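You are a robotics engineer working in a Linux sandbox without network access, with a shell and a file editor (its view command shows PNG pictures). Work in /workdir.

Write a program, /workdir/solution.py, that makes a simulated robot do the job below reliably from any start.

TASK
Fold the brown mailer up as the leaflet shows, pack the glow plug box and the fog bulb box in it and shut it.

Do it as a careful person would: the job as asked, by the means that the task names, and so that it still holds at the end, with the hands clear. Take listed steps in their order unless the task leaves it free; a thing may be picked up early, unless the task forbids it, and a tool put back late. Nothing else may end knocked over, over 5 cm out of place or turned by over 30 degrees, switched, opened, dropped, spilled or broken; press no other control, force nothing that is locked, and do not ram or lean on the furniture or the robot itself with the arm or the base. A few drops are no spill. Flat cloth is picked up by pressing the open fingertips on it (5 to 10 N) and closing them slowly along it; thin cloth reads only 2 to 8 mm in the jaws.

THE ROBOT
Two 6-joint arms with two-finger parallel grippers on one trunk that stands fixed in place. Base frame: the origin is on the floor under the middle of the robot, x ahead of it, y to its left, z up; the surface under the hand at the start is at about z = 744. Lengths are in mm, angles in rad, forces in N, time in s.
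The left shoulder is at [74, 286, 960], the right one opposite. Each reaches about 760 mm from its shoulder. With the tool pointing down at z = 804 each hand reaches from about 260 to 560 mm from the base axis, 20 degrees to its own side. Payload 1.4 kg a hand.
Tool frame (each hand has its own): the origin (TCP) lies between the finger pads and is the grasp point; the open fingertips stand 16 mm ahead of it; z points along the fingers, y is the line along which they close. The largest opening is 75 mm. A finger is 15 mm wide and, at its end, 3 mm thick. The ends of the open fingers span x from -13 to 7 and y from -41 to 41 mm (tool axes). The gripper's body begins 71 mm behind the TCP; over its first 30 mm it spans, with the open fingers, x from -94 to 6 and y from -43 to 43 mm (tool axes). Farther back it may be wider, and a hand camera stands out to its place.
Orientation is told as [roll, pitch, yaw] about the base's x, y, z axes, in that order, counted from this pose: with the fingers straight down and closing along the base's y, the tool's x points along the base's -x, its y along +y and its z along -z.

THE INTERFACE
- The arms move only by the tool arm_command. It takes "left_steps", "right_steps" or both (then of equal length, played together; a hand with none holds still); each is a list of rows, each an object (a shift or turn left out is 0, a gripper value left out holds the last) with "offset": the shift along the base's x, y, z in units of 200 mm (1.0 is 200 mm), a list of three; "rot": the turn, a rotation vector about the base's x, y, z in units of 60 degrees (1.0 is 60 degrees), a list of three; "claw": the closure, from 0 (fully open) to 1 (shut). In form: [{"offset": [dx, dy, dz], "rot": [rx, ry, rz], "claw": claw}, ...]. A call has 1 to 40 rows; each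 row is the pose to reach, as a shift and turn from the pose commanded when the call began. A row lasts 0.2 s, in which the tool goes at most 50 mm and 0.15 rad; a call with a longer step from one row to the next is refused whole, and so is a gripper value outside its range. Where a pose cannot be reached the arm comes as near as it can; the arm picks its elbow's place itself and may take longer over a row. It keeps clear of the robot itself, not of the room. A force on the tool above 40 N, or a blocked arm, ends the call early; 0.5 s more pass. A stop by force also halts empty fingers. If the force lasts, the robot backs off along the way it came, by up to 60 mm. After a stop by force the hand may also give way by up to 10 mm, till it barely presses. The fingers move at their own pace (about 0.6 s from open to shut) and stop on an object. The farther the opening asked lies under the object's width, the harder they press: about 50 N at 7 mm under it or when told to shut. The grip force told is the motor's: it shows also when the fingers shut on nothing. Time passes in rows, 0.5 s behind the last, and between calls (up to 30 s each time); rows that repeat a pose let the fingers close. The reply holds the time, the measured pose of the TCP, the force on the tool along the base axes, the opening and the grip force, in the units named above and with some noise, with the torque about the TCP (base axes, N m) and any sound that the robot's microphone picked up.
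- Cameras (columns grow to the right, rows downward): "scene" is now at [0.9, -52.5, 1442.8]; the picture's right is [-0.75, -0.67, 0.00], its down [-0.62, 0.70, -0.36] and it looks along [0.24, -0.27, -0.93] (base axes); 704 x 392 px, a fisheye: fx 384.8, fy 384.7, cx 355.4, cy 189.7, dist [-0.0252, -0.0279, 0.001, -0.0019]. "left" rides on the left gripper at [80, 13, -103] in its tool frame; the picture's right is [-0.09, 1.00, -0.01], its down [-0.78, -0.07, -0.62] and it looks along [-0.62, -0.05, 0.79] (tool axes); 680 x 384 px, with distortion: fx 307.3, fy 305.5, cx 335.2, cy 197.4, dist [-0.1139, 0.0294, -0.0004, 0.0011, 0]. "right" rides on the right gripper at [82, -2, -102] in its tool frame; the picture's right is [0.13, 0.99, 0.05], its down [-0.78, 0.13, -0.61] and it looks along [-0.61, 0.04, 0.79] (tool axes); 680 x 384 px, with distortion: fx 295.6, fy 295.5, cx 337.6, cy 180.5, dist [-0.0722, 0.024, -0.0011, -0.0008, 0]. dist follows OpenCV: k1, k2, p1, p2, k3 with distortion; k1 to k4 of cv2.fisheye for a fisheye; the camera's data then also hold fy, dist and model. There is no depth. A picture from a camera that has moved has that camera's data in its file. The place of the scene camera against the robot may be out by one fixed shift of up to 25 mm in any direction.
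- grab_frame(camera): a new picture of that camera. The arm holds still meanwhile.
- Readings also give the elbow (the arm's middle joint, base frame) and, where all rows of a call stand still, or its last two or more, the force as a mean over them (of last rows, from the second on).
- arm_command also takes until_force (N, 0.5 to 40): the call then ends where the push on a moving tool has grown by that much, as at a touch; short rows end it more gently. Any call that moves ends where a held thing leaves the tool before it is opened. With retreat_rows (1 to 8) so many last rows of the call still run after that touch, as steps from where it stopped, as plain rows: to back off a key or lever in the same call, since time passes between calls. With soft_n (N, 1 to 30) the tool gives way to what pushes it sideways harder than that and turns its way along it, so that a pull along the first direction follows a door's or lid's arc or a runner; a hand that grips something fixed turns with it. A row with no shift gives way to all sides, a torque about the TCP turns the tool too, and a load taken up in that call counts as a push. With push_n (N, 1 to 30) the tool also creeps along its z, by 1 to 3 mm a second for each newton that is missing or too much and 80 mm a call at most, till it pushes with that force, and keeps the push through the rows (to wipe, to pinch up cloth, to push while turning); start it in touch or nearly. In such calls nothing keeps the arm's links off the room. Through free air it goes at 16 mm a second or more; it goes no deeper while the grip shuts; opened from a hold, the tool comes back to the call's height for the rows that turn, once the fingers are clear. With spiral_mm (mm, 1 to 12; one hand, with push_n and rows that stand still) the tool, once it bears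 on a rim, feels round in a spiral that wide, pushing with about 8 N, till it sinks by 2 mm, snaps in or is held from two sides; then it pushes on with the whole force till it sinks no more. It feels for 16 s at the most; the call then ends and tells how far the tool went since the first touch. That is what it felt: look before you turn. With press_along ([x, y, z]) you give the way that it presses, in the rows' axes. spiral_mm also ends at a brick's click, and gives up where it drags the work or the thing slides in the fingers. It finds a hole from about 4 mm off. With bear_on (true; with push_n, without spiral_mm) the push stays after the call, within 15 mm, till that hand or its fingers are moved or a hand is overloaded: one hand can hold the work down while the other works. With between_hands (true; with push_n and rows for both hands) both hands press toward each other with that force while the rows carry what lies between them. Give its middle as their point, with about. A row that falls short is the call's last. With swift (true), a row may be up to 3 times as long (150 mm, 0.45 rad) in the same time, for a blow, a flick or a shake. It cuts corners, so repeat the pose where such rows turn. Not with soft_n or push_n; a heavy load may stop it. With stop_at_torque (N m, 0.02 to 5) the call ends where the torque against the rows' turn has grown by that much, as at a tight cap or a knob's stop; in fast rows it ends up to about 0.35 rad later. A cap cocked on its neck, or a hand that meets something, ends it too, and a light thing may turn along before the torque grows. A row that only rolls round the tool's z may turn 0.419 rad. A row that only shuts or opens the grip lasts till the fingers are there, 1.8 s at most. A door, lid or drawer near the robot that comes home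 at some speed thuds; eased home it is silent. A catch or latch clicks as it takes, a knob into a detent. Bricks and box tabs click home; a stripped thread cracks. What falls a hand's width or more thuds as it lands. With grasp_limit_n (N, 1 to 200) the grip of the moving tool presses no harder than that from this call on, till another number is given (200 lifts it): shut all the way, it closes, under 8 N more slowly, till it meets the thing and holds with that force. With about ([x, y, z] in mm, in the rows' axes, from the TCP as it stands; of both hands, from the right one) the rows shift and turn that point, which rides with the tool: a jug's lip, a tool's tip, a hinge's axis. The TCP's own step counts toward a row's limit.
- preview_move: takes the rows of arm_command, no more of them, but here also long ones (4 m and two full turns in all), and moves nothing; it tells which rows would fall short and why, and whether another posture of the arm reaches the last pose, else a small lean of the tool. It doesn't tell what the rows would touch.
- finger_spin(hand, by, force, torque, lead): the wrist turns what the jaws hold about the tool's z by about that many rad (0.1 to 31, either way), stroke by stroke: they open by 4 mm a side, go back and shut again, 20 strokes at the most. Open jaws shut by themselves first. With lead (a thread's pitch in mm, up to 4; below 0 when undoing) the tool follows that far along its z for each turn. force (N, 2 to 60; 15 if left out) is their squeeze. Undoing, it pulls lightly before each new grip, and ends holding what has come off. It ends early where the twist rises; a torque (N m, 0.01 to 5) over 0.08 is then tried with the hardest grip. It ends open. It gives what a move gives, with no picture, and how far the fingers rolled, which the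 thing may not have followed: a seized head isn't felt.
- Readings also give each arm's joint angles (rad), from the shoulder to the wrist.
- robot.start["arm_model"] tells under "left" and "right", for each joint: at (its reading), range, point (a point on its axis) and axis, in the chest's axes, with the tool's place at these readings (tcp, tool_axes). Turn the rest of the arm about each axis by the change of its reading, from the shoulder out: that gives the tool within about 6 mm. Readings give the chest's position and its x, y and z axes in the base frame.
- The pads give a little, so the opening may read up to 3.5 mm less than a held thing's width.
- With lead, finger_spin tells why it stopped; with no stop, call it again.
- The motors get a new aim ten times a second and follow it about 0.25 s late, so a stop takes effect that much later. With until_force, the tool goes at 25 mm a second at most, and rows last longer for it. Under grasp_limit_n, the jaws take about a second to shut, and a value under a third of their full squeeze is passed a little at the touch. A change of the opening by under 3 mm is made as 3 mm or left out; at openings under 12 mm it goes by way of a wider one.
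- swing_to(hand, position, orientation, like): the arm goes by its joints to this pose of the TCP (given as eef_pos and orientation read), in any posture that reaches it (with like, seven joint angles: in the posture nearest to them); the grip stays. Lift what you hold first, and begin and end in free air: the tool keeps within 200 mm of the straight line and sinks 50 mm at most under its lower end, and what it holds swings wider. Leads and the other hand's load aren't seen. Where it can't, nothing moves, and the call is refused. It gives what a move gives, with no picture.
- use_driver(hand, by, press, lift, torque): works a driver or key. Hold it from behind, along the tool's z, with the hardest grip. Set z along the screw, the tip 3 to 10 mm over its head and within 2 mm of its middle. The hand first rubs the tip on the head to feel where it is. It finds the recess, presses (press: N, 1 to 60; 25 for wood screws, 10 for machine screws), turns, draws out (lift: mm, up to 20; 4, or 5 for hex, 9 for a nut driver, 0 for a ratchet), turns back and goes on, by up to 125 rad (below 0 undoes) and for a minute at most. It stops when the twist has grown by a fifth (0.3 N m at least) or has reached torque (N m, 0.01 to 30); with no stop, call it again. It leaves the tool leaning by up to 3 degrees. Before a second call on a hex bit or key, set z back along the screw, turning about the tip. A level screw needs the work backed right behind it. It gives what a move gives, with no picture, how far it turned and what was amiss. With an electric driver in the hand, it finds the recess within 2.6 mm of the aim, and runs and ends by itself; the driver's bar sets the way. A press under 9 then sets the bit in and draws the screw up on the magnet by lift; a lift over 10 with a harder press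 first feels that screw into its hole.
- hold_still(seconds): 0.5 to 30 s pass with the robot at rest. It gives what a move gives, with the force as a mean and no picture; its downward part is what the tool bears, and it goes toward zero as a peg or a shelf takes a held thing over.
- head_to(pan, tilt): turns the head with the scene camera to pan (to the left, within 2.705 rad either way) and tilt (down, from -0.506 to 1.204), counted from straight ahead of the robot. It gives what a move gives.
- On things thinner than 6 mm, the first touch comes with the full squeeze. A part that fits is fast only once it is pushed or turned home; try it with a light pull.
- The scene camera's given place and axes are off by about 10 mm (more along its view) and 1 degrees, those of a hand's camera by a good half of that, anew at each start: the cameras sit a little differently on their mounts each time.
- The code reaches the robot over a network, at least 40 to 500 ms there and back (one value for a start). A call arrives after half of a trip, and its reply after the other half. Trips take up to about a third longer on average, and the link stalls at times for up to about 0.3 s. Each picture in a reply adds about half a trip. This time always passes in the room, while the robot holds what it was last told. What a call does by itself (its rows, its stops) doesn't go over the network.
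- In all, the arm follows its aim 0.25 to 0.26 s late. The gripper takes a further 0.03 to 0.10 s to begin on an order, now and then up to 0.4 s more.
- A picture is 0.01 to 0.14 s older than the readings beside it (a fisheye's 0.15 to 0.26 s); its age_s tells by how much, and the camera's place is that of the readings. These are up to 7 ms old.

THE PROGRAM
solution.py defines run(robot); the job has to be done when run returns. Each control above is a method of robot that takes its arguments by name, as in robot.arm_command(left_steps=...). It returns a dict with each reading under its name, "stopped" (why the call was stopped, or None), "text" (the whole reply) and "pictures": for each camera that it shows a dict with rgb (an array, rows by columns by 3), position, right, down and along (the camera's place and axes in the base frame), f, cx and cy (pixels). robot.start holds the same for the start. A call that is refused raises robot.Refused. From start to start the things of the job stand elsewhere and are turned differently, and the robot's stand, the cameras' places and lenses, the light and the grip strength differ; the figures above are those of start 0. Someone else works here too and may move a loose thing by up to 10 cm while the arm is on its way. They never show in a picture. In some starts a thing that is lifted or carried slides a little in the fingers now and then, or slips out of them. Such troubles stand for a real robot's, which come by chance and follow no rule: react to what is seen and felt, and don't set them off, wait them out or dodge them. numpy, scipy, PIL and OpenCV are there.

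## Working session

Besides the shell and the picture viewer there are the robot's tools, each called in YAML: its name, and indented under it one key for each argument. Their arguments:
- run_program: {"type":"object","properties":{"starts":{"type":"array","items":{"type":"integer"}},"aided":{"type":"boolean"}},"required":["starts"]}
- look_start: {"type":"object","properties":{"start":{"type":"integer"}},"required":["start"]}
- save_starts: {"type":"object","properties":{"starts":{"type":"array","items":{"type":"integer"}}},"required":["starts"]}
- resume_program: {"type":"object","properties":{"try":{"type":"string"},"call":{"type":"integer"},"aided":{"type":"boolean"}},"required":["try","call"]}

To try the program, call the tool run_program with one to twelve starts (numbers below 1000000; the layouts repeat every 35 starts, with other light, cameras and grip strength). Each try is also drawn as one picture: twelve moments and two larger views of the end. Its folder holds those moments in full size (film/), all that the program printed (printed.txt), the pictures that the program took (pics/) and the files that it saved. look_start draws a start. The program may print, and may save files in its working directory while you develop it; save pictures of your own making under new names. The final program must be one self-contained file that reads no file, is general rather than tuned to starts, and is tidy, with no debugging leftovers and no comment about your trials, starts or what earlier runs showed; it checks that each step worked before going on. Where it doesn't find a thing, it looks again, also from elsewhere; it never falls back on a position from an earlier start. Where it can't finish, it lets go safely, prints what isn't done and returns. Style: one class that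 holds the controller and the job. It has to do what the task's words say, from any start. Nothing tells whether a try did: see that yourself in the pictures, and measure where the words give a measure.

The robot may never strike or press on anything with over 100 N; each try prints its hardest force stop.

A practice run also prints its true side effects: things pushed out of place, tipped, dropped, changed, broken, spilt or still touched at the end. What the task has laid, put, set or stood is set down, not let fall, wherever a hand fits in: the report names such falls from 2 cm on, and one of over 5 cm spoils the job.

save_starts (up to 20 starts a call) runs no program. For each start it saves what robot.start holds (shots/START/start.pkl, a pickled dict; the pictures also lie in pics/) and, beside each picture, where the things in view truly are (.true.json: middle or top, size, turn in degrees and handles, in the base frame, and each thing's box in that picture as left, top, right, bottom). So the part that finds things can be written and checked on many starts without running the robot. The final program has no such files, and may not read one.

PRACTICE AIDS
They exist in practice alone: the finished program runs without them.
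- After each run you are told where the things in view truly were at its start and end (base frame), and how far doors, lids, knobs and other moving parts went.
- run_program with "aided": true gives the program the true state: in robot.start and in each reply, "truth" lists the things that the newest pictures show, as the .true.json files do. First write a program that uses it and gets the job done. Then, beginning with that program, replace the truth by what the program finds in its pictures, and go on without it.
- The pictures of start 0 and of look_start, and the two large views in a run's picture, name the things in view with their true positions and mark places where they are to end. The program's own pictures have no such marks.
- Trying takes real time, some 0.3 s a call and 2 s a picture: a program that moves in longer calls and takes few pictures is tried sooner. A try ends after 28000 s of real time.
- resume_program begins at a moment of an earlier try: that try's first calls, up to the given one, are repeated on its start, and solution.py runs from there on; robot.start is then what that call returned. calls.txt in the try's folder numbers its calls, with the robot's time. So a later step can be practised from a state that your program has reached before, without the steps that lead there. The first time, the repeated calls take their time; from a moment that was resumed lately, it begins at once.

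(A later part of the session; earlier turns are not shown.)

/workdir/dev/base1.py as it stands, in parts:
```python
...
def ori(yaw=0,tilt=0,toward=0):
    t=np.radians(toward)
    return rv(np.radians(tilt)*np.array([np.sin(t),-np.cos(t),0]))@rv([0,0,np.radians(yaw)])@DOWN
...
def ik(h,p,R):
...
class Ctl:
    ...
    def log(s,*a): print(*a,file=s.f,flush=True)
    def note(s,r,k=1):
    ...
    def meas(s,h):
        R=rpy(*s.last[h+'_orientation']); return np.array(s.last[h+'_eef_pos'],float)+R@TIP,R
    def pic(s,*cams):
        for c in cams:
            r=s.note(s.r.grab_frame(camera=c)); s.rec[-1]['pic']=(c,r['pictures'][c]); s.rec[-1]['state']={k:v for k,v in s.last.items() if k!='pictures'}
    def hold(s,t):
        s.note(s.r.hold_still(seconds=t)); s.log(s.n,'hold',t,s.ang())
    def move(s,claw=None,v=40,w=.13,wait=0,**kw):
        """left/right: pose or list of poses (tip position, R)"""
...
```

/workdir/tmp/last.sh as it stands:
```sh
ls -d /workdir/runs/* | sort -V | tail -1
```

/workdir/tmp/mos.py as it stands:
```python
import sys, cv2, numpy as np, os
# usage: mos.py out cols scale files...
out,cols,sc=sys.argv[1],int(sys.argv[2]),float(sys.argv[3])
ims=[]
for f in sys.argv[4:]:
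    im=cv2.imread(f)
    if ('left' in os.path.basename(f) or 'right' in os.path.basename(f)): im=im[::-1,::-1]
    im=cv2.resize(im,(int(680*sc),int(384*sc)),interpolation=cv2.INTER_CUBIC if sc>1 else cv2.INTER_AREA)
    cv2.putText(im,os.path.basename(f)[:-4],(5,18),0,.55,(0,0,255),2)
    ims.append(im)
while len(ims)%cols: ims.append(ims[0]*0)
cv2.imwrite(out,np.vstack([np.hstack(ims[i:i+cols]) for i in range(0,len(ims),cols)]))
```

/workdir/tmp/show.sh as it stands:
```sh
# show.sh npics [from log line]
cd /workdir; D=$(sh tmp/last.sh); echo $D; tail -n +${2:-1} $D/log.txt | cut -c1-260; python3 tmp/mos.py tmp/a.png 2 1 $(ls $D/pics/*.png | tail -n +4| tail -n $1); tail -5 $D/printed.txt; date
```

```bash
sh /workdir/tmp/show.sh 6 5
```

```text
/workdir/runs/008_start10
4 l [429.3 -23.3 739.7] e [-2.1  0.3 11. ] [-1.2  1.1 -0.6] F [-1.0, 6.5, 14.5] w 0.0  M[429.0, -75.0, 749.0] -90/0 
4 r [ 429.3 -253.2  756.9] e [-0.5 -1.9  1.9] [-0.5  0.1  0.3] F [-1.1, 0.1, 0.6] w 75.0  M[429.0, -75.0, 749.0] -90/0 
6 r [ 429.3 -253.2  754.9] e [-0.3 -1.9  2. ] [-0.5  0.1  0.3] F [-0.7, -0.2, 0.8] w 75.0  M[429.0, -75.0, 749.0] -90/0 
7 r [ 429.3 -253.2  752.9] e [-0.2 -1.9  1.7] [-0.5  0.1  0.3] F [0.9, 0.2, 1.1] w 75.0  M[429.0, -75.0, 749.0] -90/0 
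8 r [ 429.3 -253.2  750.9] e [-0.1 -2.   1.6] [-0.5  0.1  0.3] F [0.8, -0.5, 0.3] w 75.0  M[429.0, -75.0, 749.0] -90/0 
9 r [ 429.3 -253.2  748.9] e [-0.1 -2.   3.1] [-0.5  0.1  0.3] F [0.1, 0.1, 2.8] w 75.0  M[429.0, -75.0, 749.0] -90/0 
10 r [ 429.3 -253.2  746.9] e [-0.6 -2.   5. ] [-0.5  0.2  0.3] F [0.2, -1.4, 7.5] w 75.0  M[429.0, -75.0, 749.0] -90/0 
12 r [ 429.3 -253.2  751.6] e [-0.2 -2.   0.9] [-0.5  0.1  0.3] F [0.4, -0.1, 5.5] w 75.0  M[429.0, -75.0, 749.0] -90/0 
13 r [ 429.3 -248.2  751.6] e [-0.6 -3.3  0.9] [-0.6  0.1  0.6] F [1.2, -0.6, 1.4] w 75.0  M[429.0, -75.0, 749.0] -90/0 
14 r [ 429.3 -243.2  751.6] e [-1.1 -3.9  0.9] [-0.6  0.2  0.6] F [-1.6, -2.2, 1.3] w 75.0  M[429.0, -75.0, 749.0] -90/0 
15 r [ 429.3 -238.2  751.6] e [-1.3 -8.1  0.4] [-1.8  0.1  1. ] F [-0.9, -3.9, 0.6] w 75.0  M[429.0, -75.0, 749.0] -90/0 
16 r [ 429.3 -233.2  751.6] e [ -1.3 -12.5   0.1] [-2.7  0.1  1.2] F [-4.1, -5.1, 1.1] w 75.0  M[429.0, -75.0, 749.0] -90/0 
17 r [ 429.3 -228.2  751.6] e [ -1.6 -17.3  -0.4] [-3.8  0.1  1.6] F [-1.5, -6.7, -0.3] w 75.0  M[429.0, -75.0, 749.0] -90/0 
19 r [ 429.3 -228.1  755.9] e [ -0.9 -17.2  -2.9] [-3.9  0.1  1.6] F [-1.0, -5.5, -0.8] w 75.0  M[429.0, -75.0, 749.0] -90/0 row=1
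20 r [ 429.3 -227.8  759.9] e [ -1.1 -17.4  -4.4] [-3.9  0.1  1.6] F [0.0, -6.6, -2.3] w 75.0  M[429.0, -75.0, 749.0] -90/0 row=2
21 r [ 429.3 -227.4  763.9] e [ -1.2 -17.4  -4.1] [-4.1  0.1  1.7] F [0.9, -4.8, -1.2] w 75.0  M[429.0, -75.0, 749.0] -90/0 riw=2 row=3 rwt=2
24 r [ 429.3 -226.9  767.9] e [ -1.2 -17.5  -4.1] [-4.1  0.1  1.7] F [-0.1, -6.1, -1.7] w 75.0  M[429.0, -75.0, 749.0] -90/0 riw=3 row=3 rwt=3
25 r [ 429.3 -226.2  771.9] e [ -1.3 -17.7  -4.5] [-4.1  0.1  1.7] F [0.2, -5.4, -1.1] w 75.0  M[429.0, -75.0, 749.0] -90/0 riw=4 row=4 rwt=5
26 r [ 429.3 -225.3  775.9] e [ -1.1 -17.7  -4.3] [-4.1  0.1  1.7] F [0.3, -6.1, -1.1] w 75.0  M[429.0, -75.0, 749.0] -90/0 riw=6 row=5 rwt=6
27 r [ 429.3 -224.2  779.9] e [ -1.2 -17.6  -4.5] [-4.1  0.1  1.7] F [0.6, -6.0, -1.5] w 75.0  M[429.0, -75.0, 749.0] -90/0 riw=8 row=5 rwt=8
28 r [ 429.3 -223.   783.9] e [ -1.3 -17.4  -4.4] [-4.1  0.1  1.7] F [0.4, -6.8, 0.2] w 75.0  M[429.0, -75.0, 749.0] -90/0 riw=9 row=6 rwt=10
29 r [ 429.3 -221.7  787.9] e [ -1.1 -17.2  -4. ] [-4.1  0.1  1.6] F [0.0, -5.4, -0.7] w 75.0  M[429.0, -75.0, 749.0] -90/0 riw=10 row=7 rwt=11
32 r [ 429.3 -276.2  782.9] e [-0.6 -1.4  0.2] [-0.5  0.4 -0.6] F [1.4, 0.2, -0.8] w 75.0  M[429.0, -76.0, 749.0] -90/0 
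33 hold 2 M[429.0, -76.0, 749.0] -90/0 
34 hold 10 M[429.0, -76.0, 749.0] -90/0 
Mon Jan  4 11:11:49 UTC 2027
```

View /workdir/tmp/a.png

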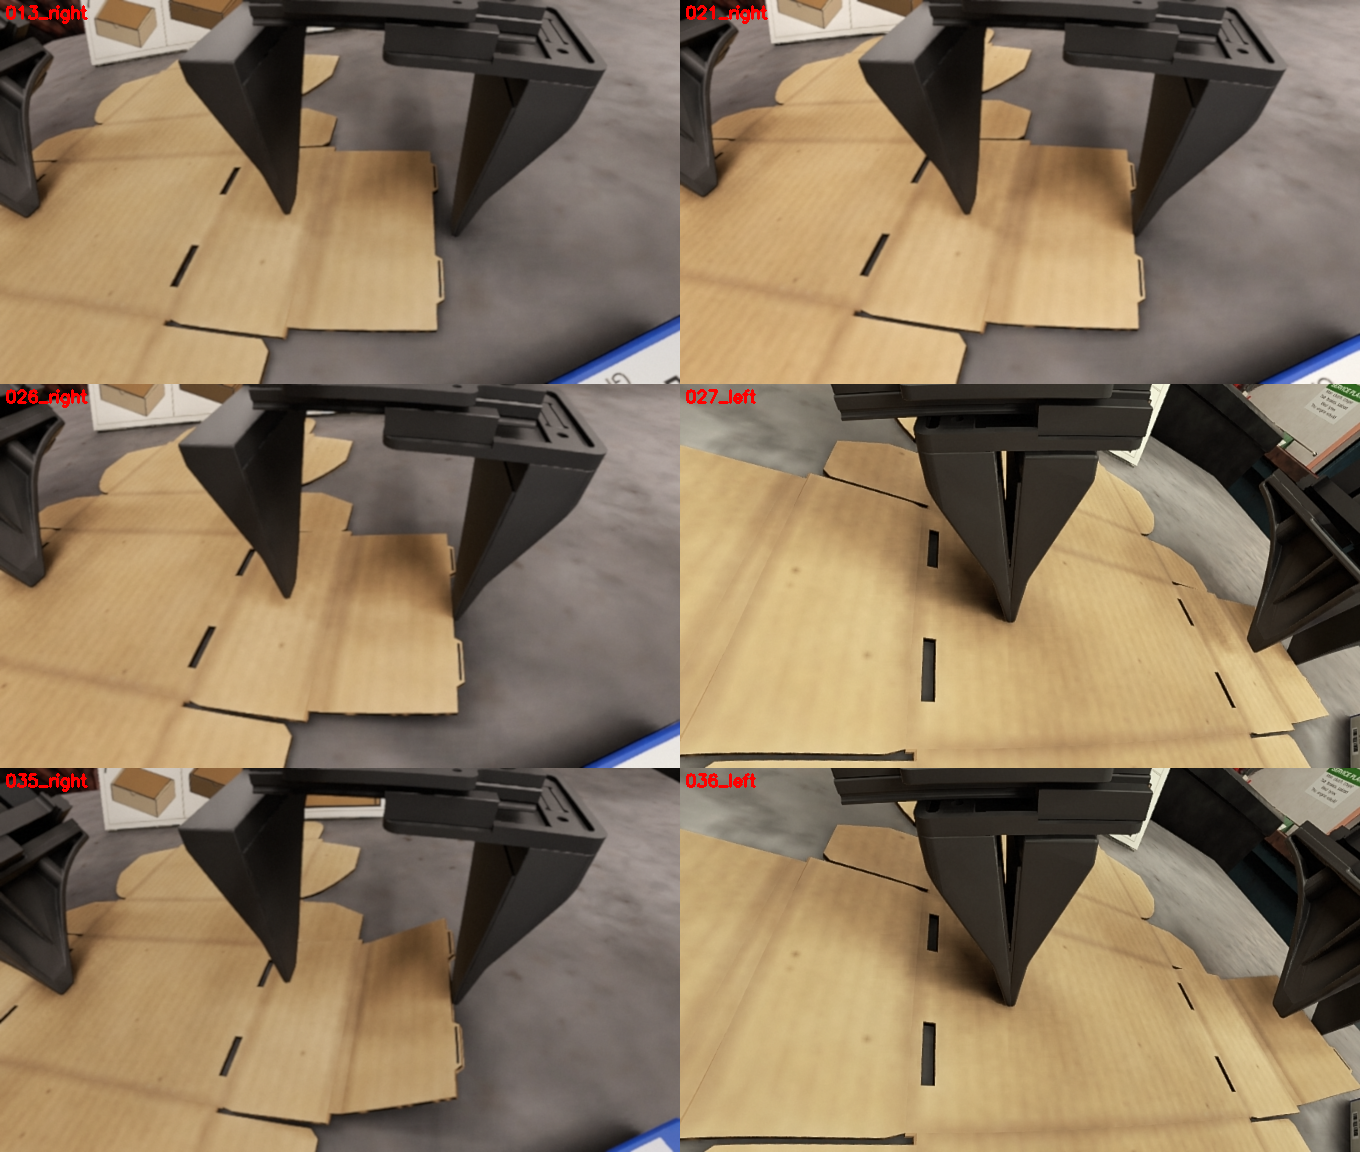

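```bash
cd /workdir
cat dev/base1.py > solution.py; cat >> solution.py <<'E'
def main(c):
    M=np.array([429.3,-73.3,747.7])
    c.move(left=([300,330,930],ori()),right=([300,-380,930],ori()),claw={'left':1,'right':0})
    c.note(c.r.head_to(pan=-0.1,tilt=1.0))
    R=ori(90,8,0); A=R@[0,-37.5,0]   # tip centre relative to the outer pad's tip
    y=-50
    c.move(left=(M+[30,80,20],ori(0,25,-90)),right=(M+A+[-116,y,20],R))
    c.move(left=(M+[30,80,-8],None),right=(M+A+[-116,y,2],None),v=8,wait=2)
    c.pic('scene')
    z=2
    while c.last['right_wrist_force'][2]<4:
        z-=2; c.move(right=(M+A+[-116,y,z],None),wait=2)
    z0=(c.meas('right')[0]-A-M)[2]
    c.pic('right')
    def arc(t,r=53,pre=1):
        t=np.radians(t); return (M+A+[-56.5-(r-15*pre)*np.cos(t),y,z0-.3+(r-2.5*pre)*np.sin(t)],None)
    c.move(right=arc(0),v=5,wait=1)
    for t in range(10,71,10):
        c.move(right=arc(t),v=5,wait=1)
    c.pic('right')
    def release():
        p=c.cmd['right'][0]
        c.move(right=[(M+A+[-90,y,60],None),(M+A+[-125,y,40],None)],v=20,wait=1); c.hold(3)
    release(); c.pic('right')
    for T in (90,120,150,170):
        c.move(right=[(M+A+[-120,y,3],None),(M+A+[-100,y,5],None),(M+A+[-85,y,22],None),arc(70,40,0)],v=6)
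        c.move(right=[arc(t,40,0) for t in range(80,T+1,10)],v=6,wait=1)
        c.pic('right')
        release()
    c.hold(10);c.hold(30); c.pic('scene')
E
```

```text
(no output)
```

run_program:
  starts: [10]
  aided: true

```text
start 10: the program ran to its end; ended at 129 s after 44 calls; force stops 0; side effects: pk mailer is still touched; picture: runs/009_start10/film.png
truly, at the start (base frame, mm): brown mailer middle [429.0, -73.0, 749.0], turned -90.0 degrees; glow plug box middle [341.0, -331.0, 760.0], turned 115.0 degrees; brown mailer inside top [433.0, -73.0, 751.0], turned -90.0 degrees; fog bulb box middle [407.0, 386.0, 761.0], turned -118.0 degrees; brown mailer right front ear middle [348.0, -193.0, 749.0], turned to -0.0 degrees (shut 90.0, open 0.0); brown mailer left front ear middle [347.0, 46.0, 749.0], turned to -0.0 degrees (shut 90.0, open 0.0); brown mailer right outer wall middle [430.0, -198.0, 749.0], turned to -0.0 degrees (shut 90.0, open 0.0); brown mailer right wall top middle [430.0, -228.0, 749.0], turned to 0.0 degrees (shut 90.0, open 0.0); brown mailer right inner wall middle [430.0, -258.0, 749.0], turned to 0.0 degrees (shut 90.0, open 0.0); brown mailer left inner wall middle [429.0, 111.0, 749.0], turned to 0.0 degrees (shut 90.0, open 0.0); brown mailer left wall top middle [429.0, 81.0, 749.0], turned to 0.0 degrees (shut 90.0, open 0.0); brown mailer left outer wall middle [429.0, 52.0, 749.0], turned to -0.0 degrees (shut 90.0, open 0.0); brown mailer front wall middle [347.0, -74.0, 749.0], turned to 0.0 degrees (shut 90.0, open 0.0); brown mailer right back ear middle [511.0, -193.0, 749.0], turned to 0.0 degrees (shut 90.0, open 0.0); brown mailer left back ear middle [511.0, 46.0, 749.0], turned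 to 0.0 degrees (shut 90.0, open 0.0); brown mailer back wall middle [512.0, -73.0, 749.0], turned to -0.0 degrees (shut 90.0, open 0.0)
truly, at the end (base frame, mm): brown mailer middle [432.0, -77.0, 749.0], turned -88.0 degrees; glow plug box middle [341.0, -331.0, 760.0], turned 115.0 degrees; brown mailer inside top [436.0, -77.0, 751.0], turned -88.0 degrees; fog bulb box middle [407.0, 386.0, 761.0], turned -118.0 degrees; brown mailer left outer wall middle [428.0, 48.0, 749.0], turned to 0.0 degrees (shut 90.0, open 0.0); brown mailer left back ear middle [510.0, 45.0, 749.0], turned to 0.0 degrees (shut 90.0, open 0.0); brown mailer left wall top middle [427.0, 78.0, 749.0], turned to -0.0 degrees (shut 90.0, open 0.0); brown mailer front wall middle [349.0, -79.0, 749.0], turned to 0.1 degrees (shut 90.0, open 0.0); brown mailer left inner wall middle [426.0, 107.0, 749.0], turned to -0.0 degrees (shut 90.0, open 0.0); brown mailer right front ear middle [353.0, -199.0, 749.0], turned to -0.0 degrees (shut 90.0, open 0.0); brown mailer back wall middle [515.0, -75.0, 749.0], turned to 0.0 degrees (shut 90.0, open 0.0); brown mailer left front ear middle [347.0, 40.0, 749.0], turned to -0.0 degrees (shut 90.0, open 0.0); brown mailer left lid wing middle [594.0, 34.0, 749.0], turned to 0.0 degrees (shut 90.0, open 0.0); brown mailer right outer wall middle [435.0, -202.0, 749.0], turned to -0.0 degrees (shut 90.0, open 0.0); brown mailer lid middle [596.0, -72.0, 749.0], turned to -0.0 degrees (shut 90.0, open 0.0); brown mailer right wall top middle [436.0, -232.0, 749.0], turned to 0.0 degrees (shut 90.0, open 0.0)
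truly, parts that move: brown mailer right front ear turns from 90 (shut) to 0 (open) degrees: -0 at the start, -0 to -0 on the way, -0 at the end; brown mailer left front ear turns from 90 (shut) to 0 (open) degrees: -0 at the start, -0 to -0 on the way, -0 at the end; brown mailer right outer wall turns from 90 (shut) to 0 (open) degrees: -0 at the start, -0 to -0 on the way, -0 at the end; brown mailer right wall top turns from 90 (shut) to 0 (open) degrees: 0 at the start, 0 to 0 on the way, 0 at the end; brown mailer right inner wall turns from 90 (shut) to 0 (open) degrees: 0 at the start, 0 to 0 on the way, -0 at the end; brown mailer left inner wall turns from 90 (shut) to 0 (open) degrees: 0 at the start, 0 to 0 on the way, -0 at the end; brown mailer left wall top turns from 90 (shut) to 0 (open) degrees: 0 at the start, 0 to 0 on the way, -0 at the end; brown mailer left outer wall turns from 90 (shut) to 0 (open) degrees: -0 at the start, -0 to -0 on the way, 0 at the end
```

```bash
sh /workdir/tmp/show.sh 8 5
```

```text
/workdir/runs/009_start10
4 l [459.3   6.7 739.7] e [-2.7  0.9 10.9] [-0.9  0.9 -0.4] F [-0.1, 5.0, 13.1] w 0.0  M[429.0, -73.0, 749.0] -90/0 
4 r [ 350.4 -123.3  754.9] e [-2.   0.5  0.8] [ 0.3  0.5 -0.6] F [0.1, 0.7, 0.4] w 75.0  M[429.0, -73.0, 749.0] -90/0 
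6 r [ 350.4 -123.3  752.9] e [-1.7  0.8  1.1] [ 0.3  0.5 -0.6] F [0.5, 0.0, 1.0] w 75.0  M[429.0, -74.0, 749.0] -90/0 
7 r [ 350.4 -123.3  750.9] e [-1.6  0.1  1.7] [ 0.3  0.5 -0.6] F [-0.7, 0.0, 3.6] w 75.0  M[429.0, -74.0, 749.0] -90/0 
8 r [ 350.4 -123.3  748.9] e [-1.9  0.1  3.4] [ 0.2  0.6 -0.6] F [-0.9, -0.1, 8.3] w 75.0  M[429.0, -74.0, 749.0] -90/0 
10 r [ 371.9 -123.3  752. ] e [-9.1 -1.7 -0. ] [ 0.   1.9 -0.8] F [-3.9, -1.4, 1.1] w 75.0  M[430.0, -74.0, 749.0] -89/0 
11 r [ 372.5 -123.3  760.8] e [-3.8  0.5 -2.8] [ 0.1  0.8 -0.5] F [-0.8, 0.4, -2.4] w 75.0  M[432.0, -76.0, 749.0] -88/0 
12 r [ 374.2 -123.3  769.3] e [-1.5  1.5 -3.1] [ 0.3  0.2 -0.4] F [-0.3, 1.4, -2.1] w 75.0  M[432.0, -76.0, 749.0] -88/0 
13 r [ 377.  -123.3  777.3] e [-1.2  1.9 -3. ] [ 0.3  0.2 -0.3] F [0.6, 0.5, -1.1] w 75.0  M[432.0, -76.0, 749.0] -88/0 
14 r [ 380.8 -123.3  784.5] e [-0.8  1.2 -2.6] [ 0.3  0.1 -0.4] F [-0.3, 0.1, -1.8] w 75.0  M[432.0, -76.0, 749.0] -88/0 
15 r [ 385.5 -123.3  790.7] e [-0.9  1.4 -3. ] [ 0.3  0.1 -0.4] F [-0.6, -0.2, -1.7] w 75.0  M[432.0, -76.0, 749.0] -88/0 
16 r [ 390.9 -123.3  795.8] e [-1.   1.5 -2.3] [ 0.3 -0.  -0.4] F [-1.5, -0.4, -0.5] w 75.0  M[432.0, -76.0, 749.0] -88/0 
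17 r [ 396.9 -123.3  799.5] e [-0.   1.5 -0.1] [ 0.4 -0.3 -0.4] F [-2.2, -1.7, -0.7] w 75.0  M[432.0, -76.0, 749.0] -88/0 
19 r [ 341.4 -123.3  792.9] e [-2.1 -1.1 -1.2] [-0.2  0.8  0.4] F [1.8, 1.9, -0.6] w 75.0  M[432.0, -76.0, 749.0] -88/0 
20 hold 3 M[432.0, -76.0, 749.0] -88/0 
22 r [ 396.3 -123.3  789.6] e [ 1.4  0.5 -0.8] [ 0.2 -0.6 -0.5] F [-1.3, -0.3, -1.1] w 75.0  M[432.0, -76.0, 749.0] -88/0 
23 r [ 409.9 -123.3  792. ] e [1.4 0.7 1.3] [ 0.1 -0.7 -0.5] F [-2.8, -1.3, -0.1] w 75.0  M[432.0, -76.0, 749.0] -88/0 
25 r [ 341.4 -123.3  792.9] e [-1.6 -1.2 -1.1] [-0.3  0.8  0.4] F [1.9, 2.1, -1.1] w 75.0  M[432.0, -76.0, 749.0] -88/0 
26 hold 3 M[432.0, -76.0, 749.0] -88/0 
27 r [ 396.3 -123.3  789.6] e [ 1.   1.1 -0.8] [ 0.2 -0.6 -0.4] F [-1.6, -0.6, -0.8] w 75.0  M[432.0, -76.0, 749.0] -88/0 
28 r [ 429.9 -123.3  786.7] e [0.9 0.5 1.4] [-0.1 -0.8 -0.5] F [-3.0, -0.9, 0.5] w 75.0  M[432.0, -76.0, 749.0] -88/0 
30 r [ 341.4 -123.3  792.9] e [-2.8 -1.3 -0.9] [-0.3  0.8  0.4] F [2.0, 1.8, -0.5] w 75.0  M[432.0, -76.0, 749.0] -88/0 
31 hold 3 M[432.0, -76.0, 749.0] -88/0 
32 r [ 396.3 -123.3  789.6] e [ 1.4  0.4 -0.6] [ 0.1 -0.5 -0.5] F [-1.7, 0.0, -1.0] w 75.0  M[432.0, -76.0, 749.0] -88/0 
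33 r [ 444.6 -123.3  772. ] e [-2.1 -2.2  1.6] [-0.6  0.  -0.5] F [-3.4, -1.3, 0.6] w 75.0  M[432.0, -76.0, 749.0] -88/0 
35 r [ 341.4 -123.3  792.9] e [-2.  -1.3 -1.8] [-0.3  0.8  0.4] F [1.4, 1.0, -1.0] w 75.0  M[432.0, -76.0, 749.0] -88/0 
36 hold 3 M[432.0, -76.0, 749.0] -88/0 
37 r [ 396.3 -123.3  789.6] e [ 0.7  0.8 -1. ] [ 0.1 -0.5 -0.5] F [0.0, -0.4, -0.7] w 75.0  M[432.0, -76.0, 749.0] -88/0 
38 r [ 449.3 -123.3  759. ] e [-2.2 -1.7  1.1] [-0.6 -0.  -0.5] F [-2.5, 0.0, 0.9] w 75.0  M[432.0, -77.0, 749.0] -88/0 
40 r [ 341.4 -123.3  792.9] e [-2.6 -0.7 -1.6] [-0.3  0.8  0.4] F [1.9, 1.4, -1.3] w 75.0  M[432.0, -77.0, 749.0] -88/0 
41 hold 3 M[432.0, -77.0, 749.0] -88/0 
42 hold 10 M[432.0, -77.0, 749.0] -88/0 
43 hold 30 M[432.0, -77.0, 749.0] -88/0 
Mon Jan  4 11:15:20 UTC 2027
```

View /workdir/tmp/a.png

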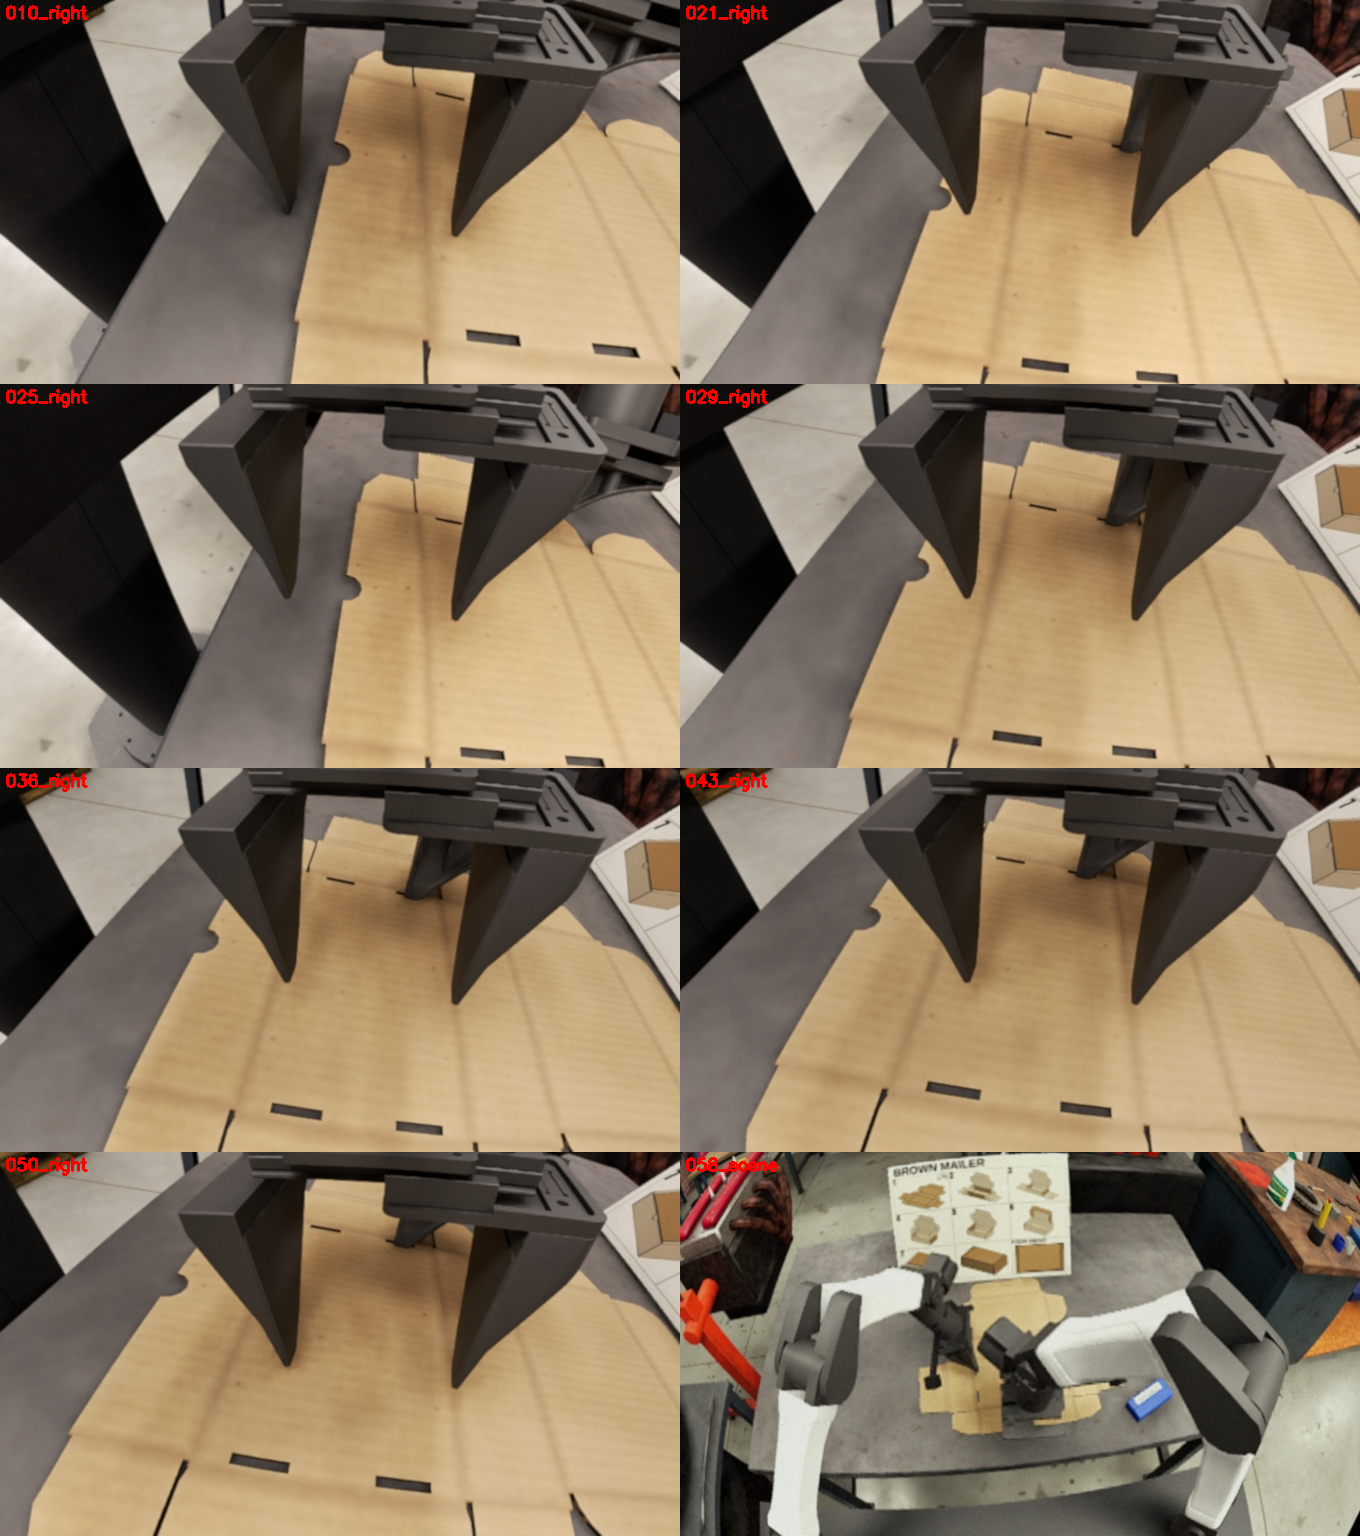

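```bash
cd /workdir; sed -i 's/y=-50/y=-24/; s/M+\[30,80,20\],ori(0,25,-90)/M+[48,-10,20],ori(-20,35,-100)/; s/M+\[30,80,-8\]/M+[48,-10,-9]/' solution.py; sed -i 's/^        c.pic(.right.)$//' solution.py
```

```text
(no output)
```

run_program:
  starts: [10]
  aided: true

```text
start 10: the program ran to its end; ended at 118 s after 39 calls; force stops 0; side effects: pk mailer is still touched; picture: runs/010_start10/film.png
truly, at the start (base frame, mm): brown mailer middle [429.0, -73.0, 749.0], turned -90.0 degrees; glow plug box middle [341.0, -331.0, 760.0], turned 115.0 degrees; brown mailer inside top [433.0, -73.0, 751.0], turned -90.0 degrees; fog bulb box middle [407.0, 386.0, 761.0], turned -118.0 degrees; brown mailer right front ear middle [348.0, -193.0, 749.0], turned to -0.0 degrees (shut 90.0, open 0.0); brown mailer left front ear middle [347.0, 46.0, 749.0], turned to -0.0 degrees (shut 90.0, open 0.0); brown mailer right outer wall middle [430.0, -198.0, 749.0], turned to -0.0 degrees (shut 90.0, open 0.0); brown mailer right wall top middle [430.0, -228.0, 749.0], turned to 0.0 degrees (shut 90.0, open 0.0); brown mailer right inner wall middle [430.0, -258.0, 749.0], turned to 0.0 degrees (shut 90.0, open 0.0); brown mailer left inner wall middle [429.0, 111.0, 749.0], turned to 0.0 degrees (shut 90.0, open 0.0); brown mailer left wall top middle [429.0, 81.0, 749.0], turned to 0.0 degrees (shut 90.0, open 0.0); brown mailer left outer wall middle [429.0, 52.0, 749.0], turned to -0.0 degrees (shut 90.0, open 0.0); brown mailer front wall middle [347.0, -74.0, 749.0], turned to 0.0 degrees (shut 90.0, open 0.0); brown mailer right back ear middle [511.0, -193.0, 749.0], turned to 0.0 degrees (shut 90.0, open 0.0); brown mailer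 left back ear middle [511.0, 46.0, 749.0], turned to 0.0 degrees (shut 90.0, open 0.0); brown mailer back wall middle [512.0, -73.0, 749.0], turned to -0.0 degrees (shut 90.0, open 0.0)
truly, at the end (base frame, mm): brown mailer middle [428.0, -85.0, 749.0], turned -89.0 degrees; glow plug box middle [341.0, -331.0, 760.0], turned 115.0 degrees; brown mailer inside top [432.0, -84.0, 751.0], turned -89.0 degrees; fog bulb box middle [407.0, 386.0, 761.0], turned -118.0 degrees; brown mailer back wall middle [511.0, -84.0, 749.0], turned to 0.0 degrees (shut 90.0, open 0.0); brown mailer front wall middle [345.0, -86.0, 750.0], turned to 0.6 degrees (shut 90.0, open 0.0); brown mailer left back ear middle [508.0, 36.0, 749.0], turned to 0.0 degrees (shut 90.0, open 0.0); brown mailer lid middle [593.0, -83.0, 749.0], turned to 0.1 degrees (shut 90.0, open 0.0); brown mailer left outer wall middle [427.0, 40.0, 749.0], turned to 0.2 degrees (shut 90.0, open 0.0); brown mailer right front ear middle [348.0, -205.0, 750.0], turned to -0.0 degrees (shut 90.0, open 0.0); brown mailer right back ear middle [511.0, -203.0, 749.0], turned to 0.0 degrees (shut 90.0, open 0.0); brown mailer left front ear middle [345.0, 34.0, 750.0], turned to -0.0 degrees (shut 90.0, open 0.0); brown mailer right outer wall middle [430.0, -210.0, 749.0], turned to 0.1 degrees (shut 90.0, open 0.0); brown mailer left wall top middle [426.0, 70.0, 749.0], turned to -0.0 degrees (shut 90.0, open 0.0); brown mailer left lid wing middle [593.0, 24.0, 749.0], turned to 0.0 degrees (shut 90.0, open 0.0); brown mailer right lid wing middle [595.0, -189.0, 749.0], turned to 0.0 degrees (shut 90.0, open 0.0)
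truly, parts that move: brown mailer right front ear turns from 90 (shut) to 0 (open) degrees: -0 at the start, -0 to -0 on the way, -0 at the end; brown mailer left front ear turns from 90 (shut) to 0 (open) degrees: -0 at the start, -0 to -0 on the way, -0 at the end; brown mailer right outer wall turns from 90 (shut) to 0 (open) degrees: -0 at the start, -0 to 0.1 on the way, 0.1 at the end; brown mailer right wall top turns from 90 (shut) to 0 (open) degrees: 0 at the start, 0 to 0 on the way, -0 at the end; brown mailer right inner wall turns from 90 (shut) to 0 (open) degrees: 0 at the start, 0 to 0 on the way, 0 at the end; brown mailer left inner wall turns from 90 (shut) to 0 (open) degrees: 0 at the start, 0 to 0 on the way, 0 at the end; brown mailer left wall top turns from 90 (shut) to 0 (open) degrees: 0 at the start, 0 to 0 on the way, -0 at the end; brown mailer left outer wall turns from 90 (shut) to 0 (open) degrees: -0 at the start, -0 to 0.2 on the way, 0.2 at the end
```

```bash
sh /workdir/tmp/show.sh 4 3
```

```text
/workdir/runs/010_start10
   UNREACHABLE left -0.20204311621695967
   !! ["left hand out of reach, approached as far as the arm can: row 13 (row 13: the arm can't take that pose from this posture; short by 10.0 mm and 0.017 rad)"]
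3 l [478.  -75.7 771.1] e [0. 0. 0.] [0. 0. 0.] F [-1.2, 0.9, 1.3] w 0.0  M[429.0, -73.0, 749.0] -90/0 
3 r [346.5 -98.5 773. ] e [0. 0. 0.] [0. 0. 0.] F [-1.1, -1.9, 0.2] w 75.0  M[429.0, -73.0, 749.0] -90/0 
   UNREACHABLE left -0.15779500689241707
4 l [477.3 -83.3 738.7] e [-7.4 -0.7 14.1] [-2.1  2.9  0.3] F [1.3, 4.4, 12.0] w 0.0  M[428.0, -81.0, 749.0] -90/0 
4 r [350.4 -97.3 754.9] e [1.1 1.3 0.6] [-0.  -0.2  0.4] F [-1.3, -0.3, 0.4] w 75.0  M[428.0, -81.0, 749.0] -90/0 
6 r [350.4 -97.3 752.9] e [1.7 1.5 1.1] [-0.  -0.3  0.4] F [-1.5, -0.5, 0.7] w 75.0  M[428.0, -82.0, 749.0] -90/0 
7 r [350.4 -97.3 750.9] e [1.3 1.3 1.9] [-0.1 -0.2  0.4] F [-1.1, -0.6, 5.3] w 75.0  M[427.0, -82.0, 749.0] -90/0 
9 r [371.9 -97.3 752.5] e [-9.6 -0.6 -0.6] [-0.   1.8 -0.4] F [-5.0, 0.2, 0.9] w 75.0  M[428.0, -82.0, 749.0] -90/0 
10 r [372.5 -97.3 761.3] e [-9.2 -1.1 -4.7] [-0.3  2.  -0.3] F [-1.9, 0.3, -2.8] w 75.0  M[428.0, -83.0, 749.0] -89/0 fw=4
11 r [374.2 -97.3 769.8] e [-1.1  0.2 -3. ] [-0.3  0.2  0.3] F [0.5, 0.5, -2.3] w 75.0  M[428.0, -84.0, 749.0] -89/0 fw=1
12 r [377.  -97.3 777.8] e [ 2.6  3.3 -3. ] [ 0.2 -0.5  0.3] F [0.2, 0.1, -1.6] w 75.0  M[428.0, -84.0, 749.0] -89/0 fw=1
13 r [380.8 -97.3 785. ] e [ 3.   2.7 -3.8] [ 0.2 -0.5  0.3] F [0.1, -0.4, -1.3] w 75.0  M[428.0, -84.0, 749.0] -89/0 fw=1
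14 r [385.5 -97.3 791.2] e [ 3.   2.5 -3.3] [ 0.1 -0.6  0.4] F [-0.3, 1.3, -1.8] w 75.0  M[428.0, -84.0, 749.0] -89/0 fw=1
15 r [390.9 -97.3 796.3] e [ 3.7  2.9 -2. ] [ 0.2 -0.7  0.4] F [-0.9, 0.2, -1.0] w 75.0  M[428.0, -84.0, 749.0] -89/0 fw=1
16 r [396.9 -97.3 800. ] e [ 4.5  2.7 -0.2] [ 0.3 -1.   0.5] F [-2.3, -1.0, 0.5] w 75.0  M[428.0, -84.0, 749.0] -89/0 fw=1
18 r [341.4 -97.3 792.9] e [ 1.4  0.3 -2. ] [-0.5  0.2  1.4] F [1.5, 0.6, -0.8] w 75.0  M[428.0, -84.0, 749.0] -89/0 fw=1
19 hold 3 M[428.0, -84.0, 749.0] -89/0 fw=1
21 r [396.3 -97.3 790.1] e [ 4.9  3.  -0.7] [ 0.2 -1.3  0.4] F [-0.5, -0.8, -0.2] w 75.0  M[428.0, -84.0, 749.0] -89/0 fw=1
   !! ['right hand out of reach, approached as far as the arm can: row 3 (row 3: the arm would meet the other arm; short by 4.0 mm and 0.0 rad)']
22 r [406.9 -95.2 792.6] e [0. 0. 0.] [0. 0. 0.] F [-1.9, -1.2, 0.1] w 75.0  M[428.0, -84.0, 749.0] -89/0 fw=1
23 r [341.4 -97.3 792.9] e [-3.1 -2.1 -2.8] [-0.5  1.4  0.8] F [1.3, 2.1, -1.3] w 75.0  M[428.0, -84.0, 749.0] -89/0 fw=1
24 hold 3 M[428.0, -84.0, 749.0] -89/0 fw=1
25 r [396.3 -97.3 790.1] e [ 0.3  0.1 -1.9] [ 0.1 -0.  -0.1] F [-1.0, -1.6, -0.8] w 75.0  M[428.0, -84.0, 749.0] -89/0 fw=1
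   !! ['right hand out of reach, approached as far as the arm can: row 5 (row 5: the arm would meet the other arm; short by 5.0 mm and 0.0 rad)']
26 r [408.8 -97.2 791.7] e [0. 0. 0.] [0. 0. 0.] F [-3.0, -0.9, 0.9] w 75.0  M[428.0, -84.0, 749.0] -89/0 fw=1
27 r [341.4 -97.3 792.9] e [-3.9 -1.9 -2.5] [-0.5  1.5  0.8] F [2.3, 1.0, -0.8] w 75.0  M[428.0, -84.0, 749.0] -89/0 fw=1
28 hold 3 M[428.0, -84.0, 749.0] -89/0 fw=1
29 r [396.3 -97.3 790.1] e [-1.1 -0.2 -1.8] [ 0.   0.2 -0.1] F [-0.6, -1.3, -1.4] w 75.0  M[428.0, -84.0, 749.0] -89/0 fw=1
   !! ['right hand out of reach, approached as far as the arm can: row 5 (row 5: the arm would meet the other arm; short by 5.0 mm and 0.0 rad)']
30 r [408.3 -97.  792.2] e [0. 0. 0.] [0. 0. 0.] F [-2.9, -2.3, 0.2] w 75.0  M[428.0, -84.0, 749.0] -89/0 fw=1
31 r [341.4 -97.3 792.9] e [-3.  -2.7 -1.8] [-0.5  1.4  0.8] F [3.2, 2.1, -1.4] w 75.0  M[428.0, -84.0, 749.0] -89/0 fw=1
32 hold 3 M[428.0, -84.0, 749.0] -89/0 fw=1
33 r [396.3 -97.3 790.1] e [-0.3  0.2 -1. ] [ 0.1  0.1 -0.1] F [-1.7, -1.0, -0.5] w 75.0  M[428.0, -84.0, 749.0] -89/0 fw=1
   !! ['right hand out of reach, approached as far as the arm can: row 5 (row 5: the arm would meet the other arm; short by 5.0 mm and 0.0 rad)']
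34 r [408.7 -97.9 792.9] e [0. 0. 0.] [0. 0. 0.] F [-3.0, -1.3, 0.0] w 75.0  M[428.0, -84.0, 749.0] -89/0 fw=1
35 r [341.4 -97.3 792.9] e [-3.2 -1.2 -1.6] [-0.3  1.4  0.8] F [2.2, 0.6, -0.3] w 75.0  M[428.0, -84.0, 749.0] -89/0 fw=1
36 hold 3 M[428.0, -84.0, 749.0] -89/0 fw=1
37 hold 10 M[428.0, -84.0, 749.0] -89/0 fw=1
38 hold 30 M[428.0, -85.0, 749.0] -89/0 fw=1
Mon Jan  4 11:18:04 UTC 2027
```

```bash
cd /workdir; cat dev/base1.py > solution.py; cat >> solution.py <<'E'
def main(c):
    M=np.array([429.3,-73.3,747.7])
    c.move(left=([300,330,930],ori()),right=([300,-380,930],ori()),claw={'left':1,'right':0})
    c.note(c.r.head_to(pan=-0.1,tilt=1.0))
    R=ori(0,10,90); A=R@[0,37.5,0]
    c.move(left=(M+[0,30,20],ori(0,18,-90)),right=(M+A+[0,-217,20],R))
    c.move(left=(M+[0,30,-14],None),right=(M+A+[0,-217,0],None),v=8,wait=2)
    c.pic('left')
    z=0
    while c.last['right_wrist_force'][2]<4:
        z-=2; c.move(right=(M+A+[0,-217,z],None),wait=2)
    z0=(c.meas('right')[0]-A-M)[2]
    c.pic('right')
    def P(y,z,t=10):
        R=ori(0,t,90); return (M+R@[0,37.5,0]+[0,y,z0+z],R)
    c.move(right=P(-192,-.3),v=5,wait=1)
    c.move(right=[P(-192,12),P(-186,36)],v=6,wait=1)
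    for y,z,t in [(-180,46,20),(-174,54,30),(-168,60,38),(-160,66,45),(-150,72,50)]:
        c.move(right=P(y,z,t),v=6,wait=4)
    c.pic('right')
    c.move(right=[P(-230,70,40)],v=20); c.hold(3); c.pic('right')
    # from beneath, on the outer wall
    for y,z,t in [(-150,8,55),(-140,15,55),(-135,25,55),(-120,35,50),(-105,40,45),(-90,40,45),(-75,35,40),(-62,22,35)]:
        if y==-150: c.move(right=[P(-230,8,55)],v=10)
        c.move(right=P(y,z,t),v=6,wait=6)
        if y>=-135:
            c.move(right=[P(-125,35,50),P(-160,8,55)],v=12,wait=1); c.hold(2)
            c.move(right=[P(-135,20,55)],v=8)
            if y in(-105,-62): c.pic('right')
    c.move(right=[P(-160,8,55)],v=12,wait=1)
    c.hold(10);c.hold(30); c.pic('scene')
E
```

```text
(no output)
```

run_program:
  starts: [10]
  aided: true

```text
start 10: the program ran to its end; ended at 147 s after 53 calls; force stops 0; side effects: pk mailer is still touched; picture: runs/011_start10/film.png
truly, at the start (base frame, mm): brown mailer middle [429.0, -73.0, 749.0], turned -90.0 degrees; glow plug box middle [341.0, -331.0, 760.0], turned 115.0 degrees; brown mailer inside top [433.0, -73.0, 751.0], turned -90.0 degrees; fog bulb box middle [407.0, 386.0, 761.0], turned -118.0 degrees; brown mailer right front ear middle [348.0, -193.0, 749.0], turned to -0.0 degrees (shut 90.0, open 0.0); brown mailer left front ear middle [347.0, 46.0, 749.0], turned to -0.0 degrees (shut 90.0, open 0.0); brown mailer right outer wall middle [430.0, -198.0, 749.0], turned to -0.0 degrees (shut 90.0, open 0.0); brown mailer right wall top middle [430.0, -228.0, 749.0], turned to 0.0 degrees (shut 90.0, open 0.0); brown mailer right inner wall middle [430.0, -258.0, 749.0], turned to 0.0 degrees (shut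 90.0, open 0.0); brown mailer left inner wall middle [429.0, 111.0, 749.0], turned to 0.0 degrees (shut 90.0, open 0.0); brown mailer left wall top middle [429.0, 81.0, 749.0], turned to 0.0 degrees (shut 90.0, open 0.0); brown mailer left outer wall middle [429.0, 52.0, 749.0], turned to -0.0 degrees (shut 90.0, open 0.0); brown mailer front wall middle [347.0, -74.0, 749.0], turned to 0.0 degrees (shut 90.0, open 0.0); brown mailer right back ear middle [511.0, -193.0, 749.0], turned to 0.0 degrees (shut 90.0, open 0.0); brown mailer left back ear middle [511.0, 46.0, 749.0], turned to 0.0 degrees (shut 90.0, open 0.0); brown mailer back wall middle [512.0, -73.0, 749.0], turned to -0.0 degrees (shut 90.0, open 0.0)
truly, at the end (base frame, mm): brown mailer middle [429.0, -75.0, 749.0], turned -90.0 degrees; glow plug box middle [341.0, -331.0, 760.0], turned 115.0 degrees; brown mailer inside top [433.0, -75.0, 751.0], turned -90.0 degrees; fog bulb box middle [407.0, 386.0, 761.0], turned -118.0 degrees; brown mailer right wall top middle [430.0, -201.0, 798.0], turned to -3.6 degrees (shut 90.0, open 0.0); brown mailer right inner wall middle [430.0, -217.0, 823.0], turned to -1.3 degrees (shut 90.0, open 0.0); brown mailer right outer wall middle [430.0, -186.0, 773.0], turned to 60.6 degrees (shut 90.0, open 0.0); brown mailer left outer wall middle [429.0, 50.0, 749.0], turned to 0.0 degrees (shut 90.0, open 0.0); brown mailer back wall middle [512.0, -74.0, 749.0], turned to 0.0 degrees (shut 90.0, open 0.0); brown mailer front wall middle [346.0, -75.0, 749.0], turned to 0.0 degrees (shut 90.0, open 0.0); brown mailer right front ear middle [348.0, -195.0, 749.0], turned to 0.0 degrees (shut 90.0, open 0.0); brown mailer right back ear middle [511.0, -194.0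, 749.0], turned to 0.0 degrees (shut 90.0, open 0.0); brown mailer left back ear middle [510.0, 45.0, 749.0], turned to 0.0 degrees (shut 90.0, open 0.0); brown mailer left front ear middle [347.0, 45.0, 749.0], turned to 0.0 degrees (shut 90.0, open 0.0); brown mailer left wall top middle [429.0, 80.0, 749.0], turned to -0.0 degrees (shut 90.0, open 0.0); brown mailer left inner wall middle [428.0, 109.0, 749.0], turned to 0.0 degrees (shut 90.0, open 0.0)
truly, parts that move: brown mailer right front ear turns from 90 (shut) to 0 (open) degrees: -0 at the start, -0 to -0 on the way, 0 at the end; brown mailer left front ear turns from 90 (shut) to 0 (open) degrees: -0 at the start, -0 to -0 on the way, 0 at the end; brown mailer right outer wall turns from 90 (shut) to 0 (open) degrees: -0 at the start, -0 to 138.8 on the way, 60.6 at the end; brown mailer right wall top turns from 90 (shut) to 0 (open) degrees: 0 at the start, -28.4 to 59.6 on the way, -3.6 at the end; brown mailer right inner wall turns from 90 (shut) to 0 (open) degrees: 0 at the start, -8.4 to 14.5 on the way, -1.3 at the end; brown mailer left inner wall turns from 90 (shut) to 0 (open) degrees: 0 at the start, 0 to 0 on the way, 0 at the end; brown mailer left wall top turns from 90 (shut) to 0 (open) degrees: 0 at the start, 0 to 0 on the way, -0 at the end; brown mailer left outer wall turns from 90 (shut) to 0 (open) degrees: -0 at the start, -0 to -0 on the way, 0 at the end
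```

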